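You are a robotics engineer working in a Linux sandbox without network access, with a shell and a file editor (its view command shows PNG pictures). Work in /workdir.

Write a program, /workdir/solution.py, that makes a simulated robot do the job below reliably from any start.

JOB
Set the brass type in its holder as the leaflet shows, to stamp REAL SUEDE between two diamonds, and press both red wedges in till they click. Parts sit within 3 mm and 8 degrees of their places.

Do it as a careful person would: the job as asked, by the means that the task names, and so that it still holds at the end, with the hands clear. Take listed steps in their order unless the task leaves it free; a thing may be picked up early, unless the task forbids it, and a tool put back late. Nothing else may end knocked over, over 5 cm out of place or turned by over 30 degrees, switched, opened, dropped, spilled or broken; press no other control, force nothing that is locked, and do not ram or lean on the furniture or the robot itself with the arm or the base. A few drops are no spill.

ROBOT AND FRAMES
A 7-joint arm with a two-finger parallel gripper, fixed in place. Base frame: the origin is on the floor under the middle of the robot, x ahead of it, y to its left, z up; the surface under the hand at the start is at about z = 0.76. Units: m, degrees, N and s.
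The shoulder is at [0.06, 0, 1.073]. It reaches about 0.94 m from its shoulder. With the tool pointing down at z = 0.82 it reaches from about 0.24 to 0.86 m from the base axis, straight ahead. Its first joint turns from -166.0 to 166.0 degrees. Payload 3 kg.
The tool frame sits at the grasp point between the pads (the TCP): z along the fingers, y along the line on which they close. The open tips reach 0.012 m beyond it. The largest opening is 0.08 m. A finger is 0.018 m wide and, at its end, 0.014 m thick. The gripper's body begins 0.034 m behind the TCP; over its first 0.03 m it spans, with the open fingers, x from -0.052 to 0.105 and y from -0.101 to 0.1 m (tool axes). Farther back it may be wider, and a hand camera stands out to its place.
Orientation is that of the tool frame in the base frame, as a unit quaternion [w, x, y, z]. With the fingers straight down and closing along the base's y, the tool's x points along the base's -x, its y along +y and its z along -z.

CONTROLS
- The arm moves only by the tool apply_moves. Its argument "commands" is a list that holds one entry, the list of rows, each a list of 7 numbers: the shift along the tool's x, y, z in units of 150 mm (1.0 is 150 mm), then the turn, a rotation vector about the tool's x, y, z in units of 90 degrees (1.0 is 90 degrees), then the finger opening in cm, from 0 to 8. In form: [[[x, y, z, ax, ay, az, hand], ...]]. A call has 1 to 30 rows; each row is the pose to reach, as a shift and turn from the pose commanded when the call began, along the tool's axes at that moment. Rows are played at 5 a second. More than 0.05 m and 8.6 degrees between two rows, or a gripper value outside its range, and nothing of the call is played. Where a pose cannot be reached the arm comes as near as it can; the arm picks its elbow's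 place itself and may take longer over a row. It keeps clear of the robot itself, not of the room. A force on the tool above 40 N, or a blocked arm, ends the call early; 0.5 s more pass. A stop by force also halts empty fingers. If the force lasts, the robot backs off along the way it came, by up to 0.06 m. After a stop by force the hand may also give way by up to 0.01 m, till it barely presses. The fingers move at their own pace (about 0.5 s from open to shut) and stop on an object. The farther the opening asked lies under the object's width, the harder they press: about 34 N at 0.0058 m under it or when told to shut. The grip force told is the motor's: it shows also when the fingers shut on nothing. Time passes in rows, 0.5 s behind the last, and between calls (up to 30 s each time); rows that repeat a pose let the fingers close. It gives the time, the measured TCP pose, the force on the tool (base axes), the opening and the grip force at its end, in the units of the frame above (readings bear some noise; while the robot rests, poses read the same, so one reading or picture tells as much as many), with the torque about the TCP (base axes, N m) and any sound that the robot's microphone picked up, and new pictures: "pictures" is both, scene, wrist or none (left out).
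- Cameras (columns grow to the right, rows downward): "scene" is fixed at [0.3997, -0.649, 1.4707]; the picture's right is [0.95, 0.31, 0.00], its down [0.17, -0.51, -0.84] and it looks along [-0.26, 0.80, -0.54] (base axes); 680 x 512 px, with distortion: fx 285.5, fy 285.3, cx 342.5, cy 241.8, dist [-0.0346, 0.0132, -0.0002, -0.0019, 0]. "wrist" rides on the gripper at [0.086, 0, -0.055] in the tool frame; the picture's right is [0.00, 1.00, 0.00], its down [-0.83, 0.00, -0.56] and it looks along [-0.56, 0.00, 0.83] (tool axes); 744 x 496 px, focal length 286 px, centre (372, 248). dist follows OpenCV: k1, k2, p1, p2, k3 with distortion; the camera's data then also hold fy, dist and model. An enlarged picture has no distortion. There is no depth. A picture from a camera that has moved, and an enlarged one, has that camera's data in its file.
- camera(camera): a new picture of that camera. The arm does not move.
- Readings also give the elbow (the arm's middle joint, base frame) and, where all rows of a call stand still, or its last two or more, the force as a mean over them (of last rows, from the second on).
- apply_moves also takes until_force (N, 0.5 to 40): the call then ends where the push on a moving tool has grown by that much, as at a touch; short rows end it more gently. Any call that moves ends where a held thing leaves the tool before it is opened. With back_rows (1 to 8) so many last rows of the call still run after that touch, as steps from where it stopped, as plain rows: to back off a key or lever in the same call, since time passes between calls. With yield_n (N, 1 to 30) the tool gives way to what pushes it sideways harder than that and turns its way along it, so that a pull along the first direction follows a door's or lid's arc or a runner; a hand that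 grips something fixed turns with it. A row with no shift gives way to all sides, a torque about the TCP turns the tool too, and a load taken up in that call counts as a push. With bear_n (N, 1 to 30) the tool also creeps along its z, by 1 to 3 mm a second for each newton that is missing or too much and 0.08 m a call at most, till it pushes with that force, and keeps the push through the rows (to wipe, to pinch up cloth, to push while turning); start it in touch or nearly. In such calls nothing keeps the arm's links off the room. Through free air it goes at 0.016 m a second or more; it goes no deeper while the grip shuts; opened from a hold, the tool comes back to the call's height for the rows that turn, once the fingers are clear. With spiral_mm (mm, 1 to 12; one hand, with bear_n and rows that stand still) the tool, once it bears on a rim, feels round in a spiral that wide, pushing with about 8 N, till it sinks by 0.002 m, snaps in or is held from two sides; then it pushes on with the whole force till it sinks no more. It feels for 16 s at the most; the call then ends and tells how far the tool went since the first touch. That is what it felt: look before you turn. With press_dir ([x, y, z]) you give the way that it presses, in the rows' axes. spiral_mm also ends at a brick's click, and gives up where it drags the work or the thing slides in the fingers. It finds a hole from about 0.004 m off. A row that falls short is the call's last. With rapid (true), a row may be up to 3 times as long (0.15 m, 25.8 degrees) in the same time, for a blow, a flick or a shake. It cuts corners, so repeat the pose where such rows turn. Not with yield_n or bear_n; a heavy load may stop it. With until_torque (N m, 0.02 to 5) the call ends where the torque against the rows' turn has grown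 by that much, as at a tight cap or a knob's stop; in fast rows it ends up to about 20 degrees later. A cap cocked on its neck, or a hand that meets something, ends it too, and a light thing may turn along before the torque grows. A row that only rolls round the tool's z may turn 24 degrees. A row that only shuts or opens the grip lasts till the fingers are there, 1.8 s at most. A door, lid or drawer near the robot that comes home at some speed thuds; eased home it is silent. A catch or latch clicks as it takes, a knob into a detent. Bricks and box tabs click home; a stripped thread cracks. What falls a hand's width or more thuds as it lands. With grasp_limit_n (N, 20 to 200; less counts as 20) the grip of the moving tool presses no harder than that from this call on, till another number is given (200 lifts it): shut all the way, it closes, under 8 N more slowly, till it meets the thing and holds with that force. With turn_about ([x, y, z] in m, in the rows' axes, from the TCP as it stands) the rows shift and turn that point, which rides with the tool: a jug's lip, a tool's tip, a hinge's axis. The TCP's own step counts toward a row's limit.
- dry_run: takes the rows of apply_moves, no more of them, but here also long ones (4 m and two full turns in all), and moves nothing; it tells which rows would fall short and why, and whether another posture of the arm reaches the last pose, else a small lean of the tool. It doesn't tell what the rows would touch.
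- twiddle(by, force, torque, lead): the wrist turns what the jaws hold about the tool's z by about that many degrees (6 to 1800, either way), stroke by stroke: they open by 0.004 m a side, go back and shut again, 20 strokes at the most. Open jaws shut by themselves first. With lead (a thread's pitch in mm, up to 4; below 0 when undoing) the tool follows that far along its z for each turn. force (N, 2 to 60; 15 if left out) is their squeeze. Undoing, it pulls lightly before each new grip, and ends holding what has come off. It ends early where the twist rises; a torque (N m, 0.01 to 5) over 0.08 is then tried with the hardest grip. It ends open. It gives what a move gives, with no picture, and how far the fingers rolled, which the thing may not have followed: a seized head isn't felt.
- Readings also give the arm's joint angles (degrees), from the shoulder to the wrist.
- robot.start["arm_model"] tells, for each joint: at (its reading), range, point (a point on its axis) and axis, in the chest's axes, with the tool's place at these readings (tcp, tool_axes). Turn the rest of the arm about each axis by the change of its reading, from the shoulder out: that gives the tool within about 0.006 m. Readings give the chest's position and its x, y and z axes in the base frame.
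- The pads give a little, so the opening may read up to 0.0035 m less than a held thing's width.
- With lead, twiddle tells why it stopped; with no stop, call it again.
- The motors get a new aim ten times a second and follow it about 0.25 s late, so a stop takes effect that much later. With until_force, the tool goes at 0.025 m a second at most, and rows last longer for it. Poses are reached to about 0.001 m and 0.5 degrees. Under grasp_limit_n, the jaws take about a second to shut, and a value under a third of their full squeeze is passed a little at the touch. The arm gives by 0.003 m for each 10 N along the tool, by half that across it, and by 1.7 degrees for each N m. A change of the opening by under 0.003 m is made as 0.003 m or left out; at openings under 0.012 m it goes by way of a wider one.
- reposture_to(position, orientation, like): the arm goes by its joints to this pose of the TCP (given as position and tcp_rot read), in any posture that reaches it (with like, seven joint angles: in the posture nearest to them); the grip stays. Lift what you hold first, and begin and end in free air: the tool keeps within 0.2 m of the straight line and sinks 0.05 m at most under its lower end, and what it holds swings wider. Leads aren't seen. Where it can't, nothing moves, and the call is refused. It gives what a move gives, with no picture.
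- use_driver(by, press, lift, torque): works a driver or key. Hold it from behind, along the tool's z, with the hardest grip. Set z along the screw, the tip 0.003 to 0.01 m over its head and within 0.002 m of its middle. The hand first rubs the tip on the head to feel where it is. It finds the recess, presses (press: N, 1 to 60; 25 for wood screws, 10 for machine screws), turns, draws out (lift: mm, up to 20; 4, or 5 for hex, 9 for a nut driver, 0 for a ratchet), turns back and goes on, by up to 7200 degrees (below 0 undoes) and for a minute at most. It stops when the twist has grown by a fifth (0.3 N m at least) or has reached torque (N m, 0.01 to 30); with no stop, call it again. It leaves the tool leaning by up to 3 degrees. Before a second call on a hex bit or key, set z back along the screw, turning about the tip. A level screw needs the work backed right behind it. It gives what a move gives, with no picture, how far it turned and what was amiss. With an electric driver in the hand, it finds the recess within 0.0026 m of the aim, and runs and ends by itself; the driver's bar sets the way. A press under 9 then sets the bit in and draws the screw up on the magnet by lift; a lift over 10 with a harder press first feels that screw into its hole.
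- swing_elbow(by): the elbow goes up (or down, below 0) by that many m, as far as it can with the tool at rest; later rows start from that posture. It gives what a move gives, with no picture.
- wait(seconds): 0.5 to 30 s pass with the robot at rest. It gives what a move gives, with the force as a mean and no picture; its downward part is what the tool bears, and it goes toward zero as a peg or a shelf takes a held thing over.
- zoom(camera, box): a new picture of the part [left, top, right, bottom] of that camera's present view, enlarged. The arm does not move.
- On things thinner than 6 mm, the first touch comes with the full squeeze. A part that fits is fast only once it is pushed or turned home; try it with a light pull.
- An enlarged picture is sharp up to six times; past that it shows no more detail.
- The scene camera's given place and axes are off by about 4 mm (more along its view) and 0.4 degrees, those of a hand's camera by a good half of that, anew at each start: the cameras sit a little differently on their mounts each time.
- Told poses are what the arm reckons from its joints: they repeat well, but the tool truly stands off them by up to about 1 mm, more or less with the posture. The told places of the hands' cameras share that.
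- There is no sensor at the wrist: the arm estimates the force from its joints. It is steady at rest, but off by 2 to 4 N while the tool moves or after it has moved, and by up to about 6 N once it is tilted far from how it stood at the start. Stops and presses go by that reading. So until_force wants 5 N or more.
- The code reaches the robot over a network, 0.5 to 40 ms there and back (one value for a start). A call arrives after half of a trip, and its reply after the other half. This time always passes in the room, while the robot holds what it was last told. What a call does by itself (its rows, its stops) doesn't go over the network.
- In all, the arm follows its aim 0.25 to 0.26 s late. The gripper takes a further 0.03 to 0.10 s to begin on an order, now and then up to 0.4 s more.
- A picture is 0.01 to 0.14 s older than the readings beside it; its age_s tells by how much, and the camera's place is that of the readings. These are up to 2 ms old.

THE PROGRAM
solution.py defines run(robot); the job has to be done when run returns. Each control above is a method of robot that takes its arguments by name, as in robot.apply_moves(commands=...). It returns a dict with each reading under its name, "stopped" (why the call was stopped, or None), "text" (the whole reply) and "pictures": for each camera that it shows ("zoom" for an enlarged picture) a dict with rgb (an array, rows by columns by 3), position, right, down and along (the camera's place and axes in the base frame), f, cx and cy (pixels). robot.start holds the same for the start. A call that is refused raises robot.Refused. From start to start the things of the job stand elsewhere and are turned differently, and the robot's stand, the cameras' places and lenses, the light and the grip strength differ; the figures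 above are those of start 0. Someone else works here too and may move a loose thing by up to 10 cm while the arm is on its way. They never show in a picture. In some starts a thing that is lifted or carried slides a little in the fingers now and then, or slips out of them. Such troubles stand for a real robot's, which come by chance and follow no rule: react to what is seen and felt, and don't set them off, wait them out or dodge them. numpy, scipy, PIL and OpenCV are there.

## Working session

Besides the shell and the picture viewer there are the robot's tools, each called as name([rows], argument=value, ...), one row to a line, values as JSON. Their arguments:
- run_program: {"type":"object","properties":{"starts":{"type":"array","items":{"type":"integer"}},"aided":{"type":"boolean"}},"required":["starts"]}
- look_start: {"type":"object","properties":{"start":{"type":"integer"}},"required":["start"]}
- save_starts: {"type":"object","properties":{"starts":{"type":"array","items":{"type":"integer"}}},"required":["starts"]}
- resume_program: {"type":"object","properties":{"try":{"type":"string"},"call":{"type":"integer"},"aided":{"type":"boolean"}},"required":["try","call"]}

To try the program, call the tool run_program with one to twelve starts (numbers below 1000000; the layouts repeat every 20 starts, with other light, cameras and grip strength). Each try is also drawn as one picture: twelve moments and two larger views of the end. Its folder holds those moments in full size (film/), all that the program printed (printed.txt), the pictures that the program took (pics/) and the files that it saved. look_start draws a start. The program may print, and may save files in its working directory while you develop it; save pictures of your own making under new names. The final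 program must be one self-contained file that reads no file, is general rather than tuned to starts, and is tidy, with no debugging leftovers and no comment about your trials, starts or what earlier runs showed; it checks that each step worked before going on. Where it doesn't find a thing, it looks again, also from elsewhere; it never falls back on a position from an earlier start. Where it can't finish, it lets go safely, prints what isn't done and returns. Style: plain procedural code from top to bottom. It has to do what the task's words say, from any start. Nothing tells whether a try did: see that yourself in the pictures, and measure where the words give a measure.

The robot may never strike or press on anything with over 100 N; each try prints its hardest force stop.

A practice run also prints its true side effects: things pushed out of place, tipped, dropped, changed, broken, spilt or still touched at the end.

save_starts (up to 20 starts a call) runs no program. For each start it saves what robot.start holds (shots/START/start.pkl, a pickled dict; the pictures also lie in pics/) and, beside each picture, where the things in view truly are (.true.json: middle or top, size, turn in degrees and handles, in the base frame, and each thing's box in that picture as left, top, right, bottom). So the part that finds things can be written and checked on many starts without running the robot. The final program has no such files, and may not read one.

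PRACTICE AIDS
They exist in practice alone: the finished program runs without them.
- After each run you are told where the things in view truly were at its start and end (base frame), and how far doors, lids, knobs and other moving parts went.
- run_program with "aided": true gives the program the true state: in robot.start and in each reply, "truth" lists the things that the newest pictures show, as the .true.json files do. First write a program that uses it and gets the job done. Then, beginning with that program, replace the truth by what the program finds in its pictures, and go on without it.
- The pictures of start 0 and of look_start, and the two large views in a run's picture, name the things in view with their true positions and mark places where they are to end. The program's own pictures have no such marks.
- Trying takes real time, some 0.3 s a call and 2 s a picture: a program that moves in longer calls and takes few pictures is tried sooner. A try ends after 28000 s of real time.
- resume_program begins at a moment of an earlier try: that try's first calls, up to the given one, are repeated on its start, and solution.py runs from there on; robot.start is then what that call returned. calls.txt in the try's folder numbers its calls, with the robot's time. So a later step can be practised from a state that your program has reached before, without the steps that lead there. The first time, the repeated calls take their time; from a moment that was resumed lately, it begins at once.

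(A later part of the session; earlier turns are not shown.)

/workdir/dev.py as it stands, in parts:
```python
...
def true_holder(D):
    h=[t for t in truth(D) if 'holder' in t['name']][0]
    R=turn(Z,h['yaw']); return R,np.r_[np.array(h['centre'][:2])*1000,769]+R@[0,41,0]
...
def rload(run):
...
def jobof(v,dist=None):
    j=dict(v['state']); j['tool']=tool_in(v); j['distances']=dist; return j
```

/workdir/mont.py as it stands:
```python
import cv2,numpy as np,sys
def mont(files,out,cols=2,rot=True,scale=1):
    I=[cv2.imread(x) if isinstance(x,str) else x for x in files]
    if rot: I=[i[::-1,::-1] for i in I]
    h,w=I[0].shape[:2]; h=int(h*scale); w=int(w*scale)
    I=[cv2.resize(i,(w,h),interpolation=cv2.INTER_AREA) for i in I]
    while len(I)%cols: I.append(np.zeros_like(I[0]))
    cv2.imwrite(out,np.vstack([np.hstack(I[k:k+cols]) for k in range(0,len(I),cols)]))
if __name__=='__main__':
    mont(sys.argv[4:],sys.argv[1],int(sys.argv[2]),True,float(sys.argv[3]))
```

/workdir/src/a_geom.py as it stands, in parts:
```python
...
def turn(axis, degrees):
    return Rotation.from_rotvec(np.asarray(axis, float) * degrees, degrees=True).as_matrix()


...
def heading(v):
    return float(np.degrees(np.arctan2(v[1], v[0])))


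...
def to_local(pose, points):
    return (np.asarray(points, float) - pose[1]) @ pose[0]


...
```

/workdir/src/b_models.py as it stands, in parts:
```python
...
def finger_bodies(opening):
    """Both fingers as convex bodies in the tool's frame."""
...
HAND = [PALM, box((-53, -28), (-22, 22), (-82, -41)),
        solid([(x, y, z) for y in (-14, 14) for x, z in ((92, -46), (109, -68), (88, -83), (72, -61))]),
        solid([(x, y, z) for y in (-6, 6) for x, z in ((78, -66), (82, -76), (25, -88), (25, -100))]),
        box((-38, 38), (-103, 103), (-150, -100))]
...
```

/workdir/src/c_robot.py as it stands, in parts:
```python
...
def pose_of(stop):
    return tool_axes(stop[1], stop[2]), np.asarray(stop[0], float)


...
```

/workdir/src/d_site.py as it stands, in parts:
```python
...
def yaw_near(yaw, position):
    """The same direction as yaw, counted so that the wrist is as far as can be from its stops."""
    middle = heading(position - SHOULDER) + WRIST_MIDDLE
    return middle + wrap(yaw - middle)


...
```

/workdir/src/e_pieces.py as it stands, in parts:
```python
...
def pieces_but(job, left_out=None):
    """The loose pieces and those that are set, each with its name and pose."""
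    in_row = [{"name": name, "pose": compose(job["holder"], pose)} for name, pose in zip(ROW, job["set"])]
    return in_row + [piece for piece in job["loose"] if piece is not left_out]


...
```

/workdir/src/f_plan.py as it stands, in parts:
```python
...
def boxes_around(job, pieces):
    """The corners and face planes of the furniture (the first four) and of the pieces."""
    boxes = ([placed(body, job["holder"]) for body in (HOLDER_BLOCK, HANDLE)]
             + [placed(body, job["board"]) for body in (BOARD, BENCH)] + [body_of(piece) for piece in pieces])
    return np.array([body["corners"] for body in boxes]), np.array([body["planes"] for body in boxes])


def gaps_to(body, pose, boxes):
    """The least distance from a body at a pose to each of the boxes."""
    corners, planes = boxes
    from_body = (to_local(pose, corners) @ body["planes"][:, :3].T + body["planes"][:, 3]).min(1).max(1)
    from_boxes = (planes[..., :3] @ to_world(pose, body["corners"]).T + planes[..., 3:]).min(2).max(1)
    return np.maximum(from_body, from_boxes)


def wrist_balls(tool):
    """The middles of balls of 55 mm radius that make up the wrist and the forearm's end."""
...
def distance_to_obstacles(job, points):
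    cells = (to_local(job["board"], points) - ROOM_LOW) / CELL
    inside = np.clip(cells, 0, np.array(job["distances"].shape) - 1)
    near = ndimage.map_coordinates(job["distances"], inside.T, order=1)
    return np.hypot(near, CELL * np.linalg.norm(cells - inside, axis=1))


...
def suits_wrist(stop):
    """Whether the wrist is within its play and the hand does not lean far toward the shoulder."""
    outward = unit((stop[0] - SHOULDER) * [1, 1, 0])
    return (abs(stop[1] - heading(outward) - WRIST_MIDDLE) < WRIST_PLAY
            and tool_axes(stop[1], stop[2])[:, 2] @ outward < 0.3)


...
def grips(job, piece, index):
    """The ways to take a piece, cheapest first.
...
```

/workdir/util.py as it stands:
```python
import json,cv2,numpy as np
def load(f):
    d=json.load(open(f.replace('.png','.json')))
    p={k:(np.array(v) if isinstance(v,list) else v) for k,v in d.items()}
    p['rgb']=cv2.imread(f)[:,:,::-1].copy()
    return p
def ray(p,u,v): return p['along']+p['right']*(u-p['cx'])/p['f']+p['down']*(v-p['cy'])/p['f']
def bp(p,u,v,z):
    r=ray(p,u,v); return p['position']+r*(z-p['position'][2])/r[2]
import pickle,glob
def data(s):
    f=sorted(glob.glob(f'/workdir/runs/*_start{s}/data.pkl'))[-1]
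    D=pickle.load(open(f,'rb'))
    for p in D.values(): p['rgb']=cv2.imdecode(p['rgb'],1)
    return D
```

run_program(starts=[41,43,45])

```text
start 41: the program ran to its end; ended at 503 s after 303 calls; force stops 0; side effects: none; picture: runs/016_start41/film.png
truly, at the start (base frame, m): diamond type middle [0.35, 0.673, 0.781], turned -45.0 degrees; letter r type middle [0.537, 0.299, 0.781], turned -45.0 degrees; letter e type middle [0.262, 0.6, 0.781], turned 171.0 degrees; letter a type middle [0.242, 0.687, 0.781], turned -45.0 degrees; letter l type middle [0.361, 0.636, 0.781], turned -112.0 degrees; blank spacer middle [0.57, 0.399, 0.778], turned 36.0 degrees; letter s type middle [0.583, 0.346, 0.781], turned -45.0 degrees; letter u type middle [0.303, 0.626, 0.781], turned -45.0 degrees; letter e type middle [0.27, 0.635, 0.781], turned -133.0 degrees; letter d type middle [0.518, 0.332, 0.781], turned 147.0 degrees; letter e type middle [0.63, 0.393, 0.781], turned -45.0 degrees; diamond type middle [0.599, 0.423, 0.781], turned -45.0 degrees; red locking wedge middle [0.32, 0.591, 0.777], turned 0.0 degrees; red locking wedge middle [0.64, 0.272, 0.777], turned -12.0 degrees; letter b type middle [0.287, 0.549, 0.781], turned -45.0 degrees
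truly, at the end (base frame, m): diamond type middle [0.35, 0.673, 0.781], turned -45.0 degrees; letter r type middle [0.537, 0.299, 0.781], turned -45.0 degrees; letter e type middle [0.262, 0.6, 0.781], turned 171.0 degrees; letter a type middle [0.242, 0.687, 0.781], turned -45.0 degrees; letter l type middle [0.361, 0.636, 0.781], turned -112.0 degrees; blank spacer middle [0.57, 0.399, 0.778], turned 36.0 degrees; letter u type middle [0.303, 0.626, 0.781], turned -45.0 degrees; letter e type middle [0.27, 0.635, 0.781], turned -133.0 degrees; letter d type middle [0.518, 0.332, 0.781], turned 147.0 degrees; letter e type middle [0.63, 0.393, 0.781], turned -45.0 degrees; diamond type middle [0.599, 0.423, 0.781], turned -45.0 degrees; red locking wedge middle [0.32, 0.591, 0.777], turned 0.0 degrees; red locking wedge middle [0.45, 0.408, 0.777], turned 4.0 degrees; type board middle [0.443, 0.486, 0.764], turned -45.0 degrees; type holder middle [0.439, 0.482, 0.781], turned -45.0 degrees; letter p type middle [0.553, 0.376, 0.781], turned -45.0 degrees
Not done: the wedge would not go into its place. Still to set: wedge, diamond, R, E, A, L, spacer, S, U, E, D, E, diamond, wedge.

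start 43: the program ran to its end; ended at 228 s after 222 calls; force stops 0; side effects: none; picture: runs/016_start43/film.png
truly, at the start (base frame, m): diamond type middle [0.179, 0.629, 0.781], turned -85.0 degrees; letter r type middle [0.36, 0.264, 0.781], turned -45.0 degrees; letter e type middle [0.097, 0.55, 0.781], turned 56.0 degrees; letter a type middle [0.085, 0.651, 0.781], turned -55.0 degrees; letter l type middle [0.203, 0.607, 0.781], turned -45.0 degrees; blank spacer middle [0.323, 0.221, 0.768], turned 136.0 degrees; letter s type middle [0.406, 0.311, 0.781], turned -45.0 degrees; letter u type middle [0.126, 0.59, 0.781], turned -45.0 degrees; letter e type middle [0.096, 0.621, 0.781], turned -45.0 degrees; letter d type middle [0.329, 0.294, 0.781], turned -45.0 degrees; letter e type middle [0.453, 0.357, 0.781], turned -45.0 degrees; diamond type middle [0.423, 0.388, 0.781], turned -45.0 degrees; red locking wedge middle [0.157, 0.56, 0.779], turned -45.0 degrees; red locking wedge middle [0.467, 0.25, 0.779], turned -45.0 degrees; letter b type middle [0.11, 0.513, 0.781], turned -45.0 degrees; type holder middle [0.262, 0.446, 0.781], turned -45.0 degrees
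truly, at the end (base frame, m): diamond type middle [0.179, 0.629, 0.781], turned -85.0 degrees; letter r type middle [0.33, 0.437, 0.795], turned -45.0 degrees; letter e type middle [0.097, 0.55, 0.781], turned 56.0 degrees; letter a type middle [0.312, 0.454, 0.795], turned -45.0 degrees; letter l type middle [0.203, 0.607, 0.781], turned -45.0 degrees; blank spacer middle [0.323, 0.221, 0.768], turned 136.0 degrees; letter s type middle [0.406, 0.311, 0.781], turned -45.0 degrees; letter u type middle [0.126, 0.591, 0.781], turned -45.0 degrees; letter e type middle [0.322, 0.445, 0.795], turned -45.0 degrees; letter d type middle [0.329, 0.294, 0.781], turned -45.0 degrees; letter e type middle [0.453, 0.357, 0.781], turned -45.0 degrees; diamond type middle [0.338, 0.428, 0.795], turned 135.0 degrees; red locking wedge middle [0.349, 0.418, 0.793], turned -135.0 degrees; red locking wedge middle [0.467, 0.25, 0.779], turned -45.0 degrees; type holder middle [0.262, 0.446, 0.781], turned -45.0 degrees; type board middle [0.266, 0.451, 0.764], turned -45.0 degrees
Not done: no L was found that the hand can take. Still to set: L, spacer, S, U, E, D, E, diamond, wedge.

start 45: the program ran to its end; ended at 506 s after 418 calls; force stops 0; side effects: none; picture: runs/016_start45/film.png
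truly, at the start (base frame, m): diamond type middle [0.315, 0.566, 0.781], turned -45.0 degrees; letter r type middle [0.508, 0.184, 0.781], turned 53.0 degrees; letter e type middle [0.221, 0.473, 0.781], turned -45.0 degrees; letter a type middle [0.17, 0.614, 0.766], turned -47.0 degrees; letter l type middle [0.345, 0.536, 0.781], turned -45.0 degrees; blank spacer middle [0.667, 0.255, 0.778], turned -11.0 degrees; letter s type middle [0.548, 0.24, 0.781], turned -45.0 degrees; letter u type middle [0.268, 0.52, 0.781], turned -45.0 degrees; letter e type middle [0.238, 0.55, 0.781], turned -45.0 degrees; letter d type middle [0.484, 0.227, 0.781], turned 145.0 degrees; letter e type middle [0.587, 0.269, 0.781], turned 143.0 degrees; diamond type middle [0.564, 0.317, 0.781], turned -45.0 degrees; red locking wedge middle [0.298, 0.489, 0.779], turned -45.0 degrees; red locking wedge middle [0.609, 0.179, 0.779], turned -45.0 degrees; letter o type middle [0.562, 0.132, 0.781], turned -45.0 degrees; letter p type middle [0.518, 0.27, 0.781], turned -45.0 degrees
truly, at the end (base frame, m): diamond type middle [0.385, 0.452, 0.795], turned 135.0 degrees; letter r type middle [0.472, 0.365, 0.795], turned -45.0 degrees; letter e type middle [0.411, 0.426, 0.795], turned -45.0 degrees; letter a type middle [0.455, 0.382, 0.795], turned -45.0 degrees; letter l type middle [0.446, 0.391, 0.795], turned -44.0 degrees; blank spacer middle [0.438, 0.4, 0.792], turned -44.0 degrees; letter s type middle [0.429, 0.409, 0.795], turned -45.0 degrees; letter u type middle [0.42, 0.418, 0.795], turned -46.0 degrees; letter e type middle [0.394, 0.443, 0.795], turned -45.0 degrees; letter d type middle [0.403, 0.435, 0.795], turned -45.0 degrees; letter e type middle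 [0.463, 0.374, 0.795], turned -45.0 degrees; diamond type middle [0.48, 0.357, 0.795], turned 135.0 degrees; red locking wedge middle [0.49, 0.347, 0.793], turned -135.0 degrees; red locking wedge middle [0.375, 0.462, 0.793], turned -45.0 degrees; type holder middle [0.404, 0.376, 0.781], turned -45.0 degrees; type board middle [0.408, 0.38, 0.764], turned -45.0 degrees
Done: the row is set and both wedges have clicked.
```

```bash
cd /workdir; head -40 runs/016_start41/log.txt | cut -c1-200; echo; tail -22 runs/016_start43/log.txt | cut -c1-700
```

```text
  24.8  calibrate -> 0.17 [ 1.02  0.34  2.44  0.38 -0.14 -0.05] [467.8  510.08 768.41] -44.92 
  44.0  scan_room -> [[[366.7, -15.8, -9.0], [370.3, 140.9, 256.0], [371.2, 180.2, -9.0]]] 
  53.6  survey -> v33 n=18 wedge[289.9 -48.5   8. ] up[-0.9 -0.5  0. ] 1.25; spacer[150.7  -8.6   9.5] y81 1.36; P[154.7 -36.4  11. ] y-0 1.85; diamond[154.8  29.   11. ] y-0 1.76; E[197.7  29.3  11. 
  53.6  set_piece ==== 0 wedge
  61.7    inspect -> v33 wedge[290.1 -47.4   8. ] up[-0.9 -0.5  0. ] 1.40 
  70.9    pick -> True move [290.1 -47.4  17.5] y-17 p0 cost 7.1 open 26 w15.3 
  88.4    check_grip -> v35 True 0.84 [ 0.27 -0.01  8.37] pitch 89.6 
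  92.8    let_go [ 59.9 -86.3  16.3] y0 p0 F[-2.4, 0.8, 3.2]
  96.2    park -> True wedge[ 60.3 -86.2   8. ] up[-0.7 -0.7  0. ] 0.00 (15s)
  96.2    inspect -> v37 wedge[ 60.3 -86.2   8. ] up[-0.7 -0.7  0. ] 1.30 
 106.3    pick -> True move [ 60.3 -86.2  17.5] y0 p0 cost 7.1 open 26 w15.3 
 106.3    check_grip -> v39 True 0.82 [ 0.61 -0.02  9.27] pitch 89.8 
 124.3    let_go [ 60.3 -86.4  17.6] y0 p0 F[-0.6, 1.1, 1.0]
 127.8    park -> True wedge[ 60.3 -86.2   8. ] up[-0.7 -0.7  0. ] 0.00 (14s)
 127.8    inspect -> v41 wedge[ 60.4 -86.4   8. ] up[-0.7 -0.7  0. ] 1.36 
 137.1    pick -> True move [ 60.4 -86.4  17.5] y0 p0 cost 7.1 open 26 w15.3 
 137.1    check_grip -> v43 True 0.81 [ 0.51 -0.01  9.57] pitch 89.8 
 155.9    let_go [ 60.1 -86.3  17.9] y0 p-0 F[-2.2, 0.6, 1.7]
 159.4    park -> True wedge[ 60.3 -86.2   8. ] up[-0.7 -0.7  0. ] 0.00 (15s)
 159.4    inspect -> v45 wedge[ 60.1 -86.4   8. ] up[-0.7 -0.7  0. ] 1.36 
 168.5    pick -> True move [ 60.1 -86.4  17.5] y0 p0 cost 7.1 open 26 w15.3 
 183.2    check_grip -> v47 True 0.84 [-0.2  -0.01  9.49] pitch 89.8 
 187.3    let_go [ 59.5 -86.4  18.2] y0 p-0 F[-0.2, 1.0, 1.4]
 190.8    park -> True wedge[ 60.3 -86.2   8. ] up[-0.7 -0.7  0. ] 0.00 (14s)
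 191.7    inspect -> v49 wedge[ 59.7 -86.2   8. ] up[-0.7 -0.7  0. ] 1.36 
 200.8    pick -> True move [ 59.7 -86.2  17.5] y0 p0 cost 7.1 open 26 w15.3 
 215.2    check_grip -> v51 True 0.85 [ 0.17 -0.01  9.51] pitch 89.8 
 219.3    let_go [ 60.2 -86.   17.8] y0 p-0 F[-1.7, 1.6, 0.8]
 222.5    park -> True wedge[ 60.3 -86.2   8. ] up[-0.7 -0.7  0. ] 0.00 (14s)
 222.5    inspect -> v53 wedge[ 60.3 -86.    8. ] up[-0.7 -0.7  0. ] 1.37 
 231.8    pick -> True move [ 60.3 -86.   17.5] y0 p0 cost 7.1 open 26 w15.3 
 246.5    check_grip -> v55 True 0.84 [-0.07 -0.03  9.31] pitch 89.8 
 250.6    let_go [ 59.5 -86.8  17.6] y0 p-0 F[-0.6, 1.2, 1.2]
 254.1    park -> True wedge[ 60.3 -86.2   8. ] up[-0.7 -0.7  0. ] 0.00 (14s)
 255.7    inspect -> v57 wedge[ 59.8 -86.4   8. ] up[-0.7 -0.7  0. ] 1.34 
 264.6    pick -> True move [ 59.8 -86.4  17.5] y0 p0 cost 7.1 open 26 w15.3 
 279.8    check_grip -> v59 True 0.83 [ 0.79 -0.    8.87] pitch 89.9 
 284.1    let_go [ 61.  -85.   17.1] y0 p0 F[-0.9, 0.0, 1.2]
 287.3    park -> True wedge[ 60.3 -86.2   8. ] up[-0.7 -0.7  0. ] 0.00 (15s)
 288.9    inspect -> v61 wedge[ 60.9 -85.5   8. ] up[-0.7 -0.7  0. ] 1.33 

 127.7    check_grip -> v44 True 0.68 [ 4.96 -0.07 12.73] pitch -0.1 
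 127.7    refit_holder -> True 0.75 [0.47 0.44 0.87] -45.16 
 133.8    let_go [49.  -0.  37.8] y135 p0 F[-0.6, 0.9, -0.5]
 136.4    sits_in_place -> v46 True 0.84 [-1.27 -0.2  -0.05] 
 136.4  set_piece ==== 3 E
 139.0    inspect -> v47 E[-241.2  -37.1   11. ] y0 1.73 
 147.2    pick -> True set [-245.2  -37.1   23.8] y135 p-0 cost 1.0 open 26 w15.5 
 152.2    check_grip -> v49 True 0.66 [ 5.15 -0.19 13.43] pitch -0.2 
 152.2    refit_holder -> True 0.78 [0.42 0.13 0.74] -45.05 
 158.3    let_go [37.2 -0.  39.5] y135 p-0 F[0.1, -0.1, 0.3]
 161.2    sits_in_place -> v51 True 0.82 [-0.7  -0.   -0.09] 
 161.2  set_piece ==== 4 A
 163.6    inspect -> v52 A[-269.7  -23.1   11. ] y-10 1.67 
 173.2    pick -> True set [-273.6  -22.4   23.8] y125 p-0 cost 1.0 open 26 w15.5 
 177.1    check_grip -> v54 True 0.69 [ 3.31 -0.05 12.48] pitch -0.1 
 177.1    refit_holder -> True 0.80 [0.1  0.07 0.81] -45.01 
 183.2    let_go [28.1  0.5 38. ] y135 p-0 F[-0.4, 0.6, -0.1]
 186.3    sits_in_place -> v56 True 0.83 [ 0.14 -0.34  0.06] 
 186.3  set_piece ==== 5 L
 200.0    survey -> v70 n=13 wedge[284.  -34.8  10.2] y90 1.29; spacer[ 202.2 -156.8   -1. ] up[ 0. -1.  0.] 1.23; P[155.2 -34.7  11. ] y-0 1.78; E[198.1  31.   11. ] y-0 1.77; D[ 155.2 -100.6   11. ] y-0 1.81; S[198.1 -34.8  11. ] y-0 1.77; F[241.  -34.8  11. ] y-0 1.78; O[ 283.9 -100.6   11. ] y0 1.81; L[-155.9   29.6   11. ] y-0 1.78; diamond[-188.8   28.7   11. ] y-39 1.75; B[-155.9 -101.9   11. ] y0 1.81; E[-190.8  -85.    11. ] y101 1.82; U[-198.8  -36.1   11. ] y0 1.78 
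 227.0    survey -> v89 n=13 L[-156.    29.6   11. ] y0 1.79; diamond[-188.8   28.7   11. ] y-39 1.75; B[-155.9 -101.9   11. ] y0 1.81; E[-190.8  -85.    11. ] y101 1.82; U[-198.8  -36.2   11. ] y0 1.78; spacer[ 201.1 -157.3   -1. ] up[ 0. -1.  0.] 1.23; F[239.6 -35.5  11. ] y-0 1.71; E[196.8  30.3  11. ] y-0 1.72; S[196.9 -35.5  11. ] y0 1.73; P[154.  -35.4  11. ] y-0 1.72; D[ 154.  -101.2   11. ] y0 1.79; wedge[283.7 -34.7  10.2] y90 1.32; O[ 283.8 -100.6   11. ] y0 1.82 (3s)
 227.8  end 5
```

```bash
cd /workdir && grep -v "inspect\|let_go" runs/016_start45/log.txt | cut -c1-160
```

```text
  22.4  calibrate -> 0.23 [ 1.94  1.27 -0.15  0.04 -0.13  0.2 ] [432.5  404.12 768.86] -44.97 
  41.2  scan_room -> [[[354.4, -71.5, -9.0], [367.2, 84.4, 256.0], [370.4, 123.8, -9.0]]] 
  50.4  survey -> v35 n=18 wedge[284.  -35.6  10.2] y90 1.32; spacer[271.1  59.2   9.5] y-146 1.37; diamond[155.5  30.   11. ] y0 1.70; E[205.4  12.1  11. ] y-1
  50.4  set_piece ==== 0 wedge
  64.7    pick -> True set [-155.   -36.8   23.8] y45 p0 cost 1.1 open 26 w15.3 
  67.7    check_grip -> v37 True 0.81 [-1.6  -0.01 13.51] pitch -0.2 
  67.7    refit_holder -> True 0.74 [-0.31  0.14  0.34] -44.97 
  75.0    sits_in_place -> v39 True 0.77 [-0.69  0.05  1.69] 
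  84.6    note_reading -> None | snap | F[-2.9, -4.1, 20.3] w0.0 [84.8  0.2 46.6] 
  87.1    press_wedge -> True 
  87.1  set_piece ==== 1 diamond
  96.7    pick -> True set [159.2  31.2  23.8] y-45 p-0 cost 1.1 open 26 w15.3 
 102.0    check_grip -> v42 True 0.72 [ 4.68  0.03 12.62] pitch -0.1 
 102.0    refit_holder -> True 0.75 [0.11 0.42 0.37] -44.98 
 111.3    sits_in_place -> v44 True 0.75 [-0.23 -0.43  0.17] 
 111.3  set_piece ==== 2 R
 122.4    pick -> True set [ 209.5 -107.7   23.8] y53 p-0 cost 1.1 open 26 w15.3 
 125.8    check_grip -> v47 True 0.71 [-4.4   0.   13.34] pitch 0.4 
 125.8    refit_holder -> True 0.73 [0.11 0.14 0.17] -44.95 
 135.1    sits_in_place -> v49 True 0.73 [-0.32  0.11  0.4 ] 
 135.1  set_piece ==== 3 E
 145.2    pick -> True set [209.   13.5  23.8] y-37 p-0 cost 1.1 open 26 w15.3 
 150.4    check_grip -> v52 True 0.64 [ 5.02 -0.01 12.77] pitch -0.0 
 150.4    refit_holder -> True 0.76 [0.12 0.2  0.26] -44.99 
 159.4    sits_in_place -> v54 True 0.79 [-0.41 -0.03 -0.  ] 
 159.4  set_piece ==== 4 A
 174.1    pick -> True tip [-339.4  -37.6    8. ] y139 p47 cost 5.3 open 26 w15.3 
 188.1    check_grip -> v57 True 0.64 [-3.67 -0.05 11.66] pitch -33.2 
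 195.4    park -> True type[ 60.4 -85.4  10.7] y0 0.00 (8s)
 205.1    pick -> True set [ 63.3 -85.3  23.8] y-45 p-0 cost 1.1 open 26 w15.3 
 211.1    check_grip -> v61 True 0.70 [ 4.54 -0.02 13.6 ] pitch 0.5 
 211.1    refit_holder -> True 0.76 [0.19 0.19 0.44] -44.93 
 220.0    sits_in_place -> v63 True 0.82 [ 0.86 -0.32 -0.09] 
 220.0  set_piece ==== 5 L
 231.5    pick -> True move [-155.3   30.5   23.5] y45 p0 cost 7.1 open 22 w11.4 
 235.1    check_grip -> v66 True 0.76 [-0.49 -0.01 12.56] pitch -0.1 
 242.3    park -> True L[ 60.3 -85.4  10.6] y-45 0.00 
 253.5    pick -> True set [ 58.3 -82.4  23.8] y90 p-0 cost 1.1 open 26 w15.3 
 255.7    check_grip -> v70 True 0.69 [ 3.83 -0.04 13.71] pitch -0.1 
 255.7    refit_holder -> True 0.78 [0.13 0.09 0.15] -44.88 
 264.9    sits_in_place -> v72 True 0.83 [-0.13 -0.38  0.01] 
 264.9  set_piece ==== 6 spacer
 279.1    pick -> True set [267.8  57.2  23.8] y-11 p-0 cost 2.2 open 26 w15.3 
 282.4    check_grip -> v75 True 0.79 [-4.2  -0.09 15.37] pitch 0.6 
 282.4    refit_holder -> True 0.72 [0.27 0.65 0.66] -44.82 
 291.4    sits_in_place -> v77 True 0.80 [-1.22  0.   -0.24] 
 291.4  set_piece ==== 7 S
 301.5    pick -> True set [193.5 -36.1  23.8] y-45 p-0 cost 1.0 open 26 w15.3 
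 304.6    check_grip -> v80 True 0.73 [-4.24 -0.02 13.87] pitch 0.8 
 304.6    refit_holder -> True 0.79 [0.18 0.23 0.5 ] -44.96 
 313.5    sits_in_place -> v82 True 0.77 [-0.15  0.35 -0.09] 
 313.5  set_piece ==== 8 U
 327.3    pick -> True set [-201.8  -35.5   23.8] y135 p-0 cost 1.1 open 26 w15.3 
 330.2    check_grip -> v85 True 0.63 [ 3.83 -0.04 13.58] pitch 0.1 
 330.2    refit_holder -> True 0.82 [0.18 0.18 0.48] -44.90 
 339.4    sits_in_place -> v87 True 0.80 [-0.22 -0.01 -0.13] 
 339.4  set_piece ==== 9 E
 351.1    pick -> True set [-201.5 -101.    23.8] y135 p-0 cost 1.1 open 26 w15.3 
 353.6    check_grip -> v90 True 0.31 [ 3.12 -0.03 12.78] pitch -0.0 
 353.6    refit_holder -> True 0.82 [0.18 0.09 0.26] -44.87 
 363.8    sits_in_place -> v92 True 0.80 [-0.55 -0.12  0.02] 
 363.8  set_piece ==== 10 D
 374.1    pick -> True set [166.1 -88.3  23.8] y145 p-0 cost 1.1 open 26 w15.3 
 379.9    check_grip -> v95 True 0.72 [-4.61  0.   13.03] pitch 0.4 
 379.9    refit_holder -> True 0.73 [0.04 0.3  0.49] -44.95 
 388.8    sits_in_place -> v97 True 0.73 [-1.09  0.46 -0.02] 
 388.8  set_piece ==== 11 E
 402.5    pick -> True set [-244.3  -35.1   23.8] y135 p-0 cost 1.1 open 26 w15.3 
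 405.4    check_grip -> v100 True 0.64 [ 4.24 -0.03 12.91] pitch -0.2 
 405.4    refit_holder -> True 0.80 [0.04 0.15 0.32] -44.95 
 414.6    sits_in_place -> v102 True 0.82 [-1.17 -0.35  0.2 ] 
 414.6  set_piece ==== 12 diamond
 426.4    pick -> True move [-198.2   30.6   23.5] y45 p0 cost 7.1 open 22 w11.4 
 429.4    check_grip -> v105 True 0.72 [-0.32 -0.04 12.94] pitch -0.1 
 436.8    park -> True diamond[-59.5 -85.3  10.7] y45 0.00 
 448.0    pick -> True set [-57.9 -81.7  23.8] y0 p-0 cost 1.1 open 26 w15.3 
 452.4    check_grip -> v109 True 0.70 [ 2.98 -0.05 13.37] pitch 0.1 
 452.4    refit_holder -> True 0.80 [0.52 0.22 0.23] -45.08 
 461.3    sits_in_place -> v111 True 0.82 [-0.12 -0.13  0.03] 
 465.4  check_row -> None [-0.3 -0.1  0.1  0.3  0.5  0.1  0.2  0.3 -0.5 -0.5 -0.3 -0.1  0. ] 
 465.4  set_piece ==== 13 wedge
 478.5    pick -> True set [282.  -34.2  23.8] y-45 p0 cost 1.1 open 26 w15.3 
 483.2    check_grip -> v118 True 0.80 [-1.21  0.02 13.17] pitch -0.2 
 483.2    refit_holder -> True 0.74 [-0.16  0.32  0.31] -44.94 
 490.6    sits_in_place -> v120 True 0.69 [-0.74 -0.11  2.03] 
 499.1    note_reading -> None | snap | F[-1.6, -4.0, 14.7] w0.0 [-84.6   0.3  46.6] 
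 501.5    press_wedge -> True 
 505.5  check_row -> None [-0.5 -0.2 -0.   0.2  0.4  0.   0.2  0.3 -0.6 -0.5 -0.4 -0.1  0.   0.3] 
 505.5  end 14
```

```bash
cd /workdir && cat > t17.py <<'EOF'
from dev import *
V,dist=rload('016_start41')
v=V[38]; j=jobof(v,dist); j['yaw']=0
p=[p for p in j['loose'] if p['name']=='wedge' and abs(to_local(j['holder'],p['pose'][1])[0]-60)<5][0]
for g in grips(j,p,0)[:8]: print(g['cost'],g['purpose'],to_local(j['holder'],g['stop'][0]),g['stop'][1:])
axes,middle=p['pose']; print(axes)
f=axes[:,2]; stop=(np.r_[(middle+f*(18-10.2))[:2],middle[2]-8+17],yaw_near(heading(f),middle),47.)
print(stop,suits_wrist(stop))
boxes=boxes_around(j,pieces_but(j,p)); tool=pose_of(stop)
print([gaps_to(b,tool,boxes)[:4] for b in finger_bodies(26)]); print([gaps_to(b,tool,boxes)[:4] for b in HAND])
balls=wrist_balls(tool); print(distance_to_obstacles(j,balls)-55, balls[:,2]-55-769)
EOF
python3 t17.py; cat > t18.py <<'EOF'
from dev import *
import json
for s in range(20):
    T={}
    for f in glob.glob(f'shots/{s}/pics/*.true.json'):
        d=json.load(open(f))
        for t in (d if isinstance(d,list) else d['things']): T[(t['name'],tuple(t['centre']))]=t
    T=list(T.values())
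    if s==0: print(T[0]); print(sorted(set(t['name'] for t in T)))
    H=true_holder({0:{'truth':T}})
    P=[t for t in T if any(w in t['name'] for w in ('letter','diamond','spacer','wedge'))]
    C=np.array([to_local(H,np.array(t['centre'])*1000) for t in P])
    D=np.linalg.norm(C[:,None,:2]-C[None,:,:2],axis=-1)+999*np.eye(len(C))
    print(s,len(P),'mind',np.sort(D.min(1))[:6:2].round(),'H',H[1][:2].round(),[ (t['name'].split()[1],*c.round().astype(int).tolist()) for t,c in zip(P,C) if c[2]<9 or c[1]>40 or abs(c[0])>290 or abs(c[0])<140])
EOF
python3 t18.py
```

```text
7.117073564880348 move [ 60.27 -86.24  17.5 ] (0.23870844239739597, 0)
7.649058162158741 move [ 61.   -85.51  19.45] (0.23870844239739597, 15)
7.649058162158741 move [ 59.54 -86.98  19.45] (0.23870844239739597, -15)
7.717073564880348 move [ 60.27 -86.24  17.5 ] (180.23870844239738, 0)
7.817073564880348 move [ 60.27 -86.24  17.5 ] (0.23870844239739597, 0)
8.21899330042249 move [ 61.6  -84.91  20.37] (0.23870844239739597, 28)
8.24905816215874 move [ 59.54 -86.98  19.45] (180.23870844239738, 15)
8.24905816215874 move [ 61.   -85.51  19.45] (180.23870844239738, -15)
[[ 0.  0. -1.]
 [-1.  0. -0.]
 [ 0.  1.  0.]]
(array([441.79, 406.42, 785.41]), 180.23870844239732, 47.0) False
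[array([31.86, 20.06,  2.16, 11.16]), array([39.55,  2.37, 13.07, 22.07]), array([40.35,  3.32, 24.32, 33.32]), array([60.42, 48.78,  2.16, 11.16]), array([73.75, 52.36, 13.07, 22.07]), array([85.48, 42.69, 24.32, 33.32])]
[array([ 1.22,  4.22, 25.22, 34.22]), array([81.16, -1.94,  6.2 , 15.2 ]), array([ 87.26,  90.26, 111.26, 120.26]), array([ 71.3,  74.3,  95.3, 104.3]), array([44.91, 53.89, 57.41, 66.41])]
[290.33 257.52 234.7  284.54 308.23 336.09 366.   405.95 457.2 ] [121.68  87.58  60.3  138.55 165.11 136.16 109.85 182.08 246.42]
{'name': 'diamond type', 'centre': [0.334, 0.529, 0.781], 'size': [0.012, 0.016, 0.023], 'yaw': -103.0, 'tilt': 0, 'foot_top_z': [0.769, 0.792]}
['blank spacer', 'diamond type', 'letter a type', 'letter b type', 'letter d type', 'letter e type', 'letter l type', 'letter r type', 'letter s type', 'letter u type', 'red locking wedge', 'type holder']
0 15 mind [39. 43. 43.] H [468. 369.] [('locking', 272, -16, 8)]Traceback (most recent call last):
  File "/workdir/t18.py", line 10, in <module>
    H=true_holder({0:{'truth':T}})
  File "/workdir/dev.py", line 17, in true_holder
    h=[t for t in truth(D) if 'holder' in t['name']][0]
      ~~~~~~~~~~~~~~~~~~~~~~~~~~~~~~~~~~~~~~~~~~~~~~^^^
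IndexError: list index out of range
```

```bash
cd /workdir && cat > t18.py <<'EOF'
from dev import *
import json
for s in range(20):
    T={}
    for f in glob.glob(f'shots/{s}/pics/*.true.json'):
        d=json.load(open(f))
        for t in (d if isinstance(d,list) else d['things']): T[(t['name'],tuple(t['centre']))]=t
    T=list(T.values())
    P=[t for t in T if any(w in t['name'] for w in ('letter','diamond','spacer','wedge'))]
    try: H=true_holder({0:{'truth':T}})
    except IndexError:
        l=[t for t in P if t['name']=='letter s type'][0]; R=turn(Z,-45); H=R,np.r_[np.array(l['centre'][:2])*1000,769]-R@[198,-35,0]
    C=np.array([to_local(H,np.array(t['centre'])*1000) for t in P])
    D=np.linalg.norm(C[:,None,:2]-C[None,:,:2],axis=-1)+999*np.eye(len(C))
    print(s,len(P),'mind',np.sort(D.min(1))[:6:2].round(),'H',H[1][:2].round(),[ (t['name'].split()[1],*c.round().astype(int).tolist()) for t,c in zip(P,C) if c[2]<9 or c[1]>40 or abs(c[0])>290 or abs(c[0])<140])
EOF
python3 t18.py
```

```text
0 15 mind [39. 43. 43.] H [468. 369.] [('locking', 272, -16, 8)]
1 16 mind [34. 36. 38.] H [468. 511.] [('locking', -161, -48, 8), ('locking', 291, -47, 8)]
2 16 mind [34. 34. 42.] H [433. 546.] [('a', -291, -55, 12), ('spacer', 291, 67, 9)]
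3 15 mind [32. 33. 39.] H [291. 475.] [('spacer', 202, -157, -1)]
4 16 mind [31. 41. 42.] H [433. 546.] [('l', -137, 20, 12), ('spacer', 321, 31, -3)]
5 15 mind [43. 43. 43.] H [433. 405.] [('a', -334, -38, -3), ('spacer', 271, 60, 9)]
6 15 mind [35. 42. 42.] H [362. 546.] [('spacer', -4, 85, -3), ('type', 160, 48, 12)]
7 15 mind [32. 42. 42.] H [398. 440.] [('l', -170, 44, 12), ('spacer', 129, -147, 0), ('locking', 298, -36, 8)]
8 15 mind [39. 42. 42.] H [397. 440.] [('type', -194, 42, 12), ('spacer', -21, 88, -3), ('locking', 269, -25, 8)]
9 15 mind [42. 42. 43.] H [397. 582.] [('type', -205, 44, 12), ('a', -337, -17, -1), ('spacer', 52, -162, -1)]
10 16 mind [31. 41. 42.] H [512. 565.] [('locking', 277, -42, 8), ('o', 291, -120, 12)]
11 15 mind [35. 42. 43.] H [362. 546.] [('spacer', 161, 87, -3), ('locking', 301, -19, 8)]
12 15 mind [30. 33. 37.] H [397. 369.] [('a', -305, -40, 12)]
13 16 mind [41. 42. 42.] H [362. 476.] []
14 16 mind [42. 42. 43.] H [362. 476.] [('spacer', 308, 80, 0)]
15 16 mind [39. 43. 43.] H [327. 511.] [('a', -292, -20, 12), ('spacer', 276, -159, -3)]
16 16 mind [35. 41. 42.] H [398. 370.] [('spacer', 263, 67, 9), ('type', 160, 44, 12), ('locking', 272, -18, 8)]
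17 15 mind [37. 42. 43.] H [397. 440.] [('spacer', 15, -134, 9), ('e', 203, 43, 12), ('locking', -138, -25, 8)]
18 15 mind [38. 42. 43.] H [539. 511.] [('locking', 275, -36, 8)]
19 16 mind [33. 34. 36.] H [433. 476.] [('l', -165, 41, 12), ('spacer', 149, 63, 9)]
```

```bash
cd /workdir && cat tab.py | head -30; grep -l dry_run runs/*/solution.py; python3 - <<'EOF'
import pickle
s=pickle.load(open('/workdir/shots/3/start.pkl','rb'))
m=s['arm_model']
print(m if len(str(m))<2500 else str(m)[:2500])
EOF
```

```text
import json,pickle,numpy as np
for s in range(20):
    d=pickle.load(open(f'shots/{s}/start.pkl','rb'))
    T={}
    for c in('scene','wrist'):
        for t in json.load(open(f'shots/{s}/pics/000_{c}.true.json'))['things']:
            T[(t['name'],tuple(t['centre']))]=t
    R=np.array([[1,-1],[1,1]])/2**.5
    # locate the board from the unmoved pieces
    nom={'letter s type':(198,6),'letter u type':(-198,6),'letter r type':(198,-59),'letter d type':(155,-60),'letter a type':(-284,6),'letter l type':(-155,72)}
    cs=[np.array(t['centre'][:2])-R.T@np.array(nom[t['name']])/1000 for t in T.values() if t['name'] in nom and t['yaw']==-45]
    c=np.median(cs,0) if cs else None
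    for t in T.values():
        if 'holder' in t['name']: c=np.array(t['centre'][:2])
    o=[]
    for t in T.values():
        p=R@(np.array(t['centre'][:2])-c)*1000
        y=(t['yaw']+45+180)%360-180
        if y==0 and not t['tilt']: continue
        o.append(f"{t['name'].replace('letter ','').replace(' type','').replace('red locking ','').replace('blank ','')}({p[0]:.0f},{p[1]:.0f},y{y:.0f}"+(f",T{t['tilt']} h{1000*(t['foot_top_z'][1]-t['foot_top_z'][0]):.0f}" if t['tilt'] else '')+")")
    print(s,c.round(3),' '.join(o))
runs/011_start21/solution.py
runs/011_start24/solution.py
runs/011_start25/solution.py
runs/011_start34/solution.py
runs/015_start13/solution.py
runs/016_start41/solution.py
runs/016_start43/solution.py
runs/016_start45/solution.py
{'at': [93.6, 0.34, 1.4, 117.75, -0.08, 61.84, 94.9], 'range': [[-164.0, 164.0], [-99.0, 99.0], [-164.0, 164.0], [6.0, 174.0], [-164.0, 164.0], [-33.0, 179.0], [-209.0, 119.0]], 'point': [[0.06, 0.0, 0.0], [0.06, 0.0, 0.0], [0.0599, 0.0019, 0.316], [0.0527, 0.0841, 0.3155], [0.0197, 0.4602, 0.2074], [0.0197, 0.4602, 0.2074], [0.0121, 0.548, 0.1005]], 'axis': [[0.0, 0.0, 1.0], [-0.998, -0.0628, 0.0], [-0.0004, 0.006, 1.0], [-0.9962, -0.0872, 0.0001], [-0.077, 0.8788, -0.471], [-0.9961, -0.0878, -0.001], [0.0009, 0.0012, -1.0]], 'slides': [False, False, False, False, False, False, False], 'tcp': [0.0122, 0.5481, 0.0005], 'tool_axes': [[-1.0, -0.0025, -0.0009], [-0.0025, 1.0, 0.0012], [0.0009, 0.0012, -1.0]]}
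```

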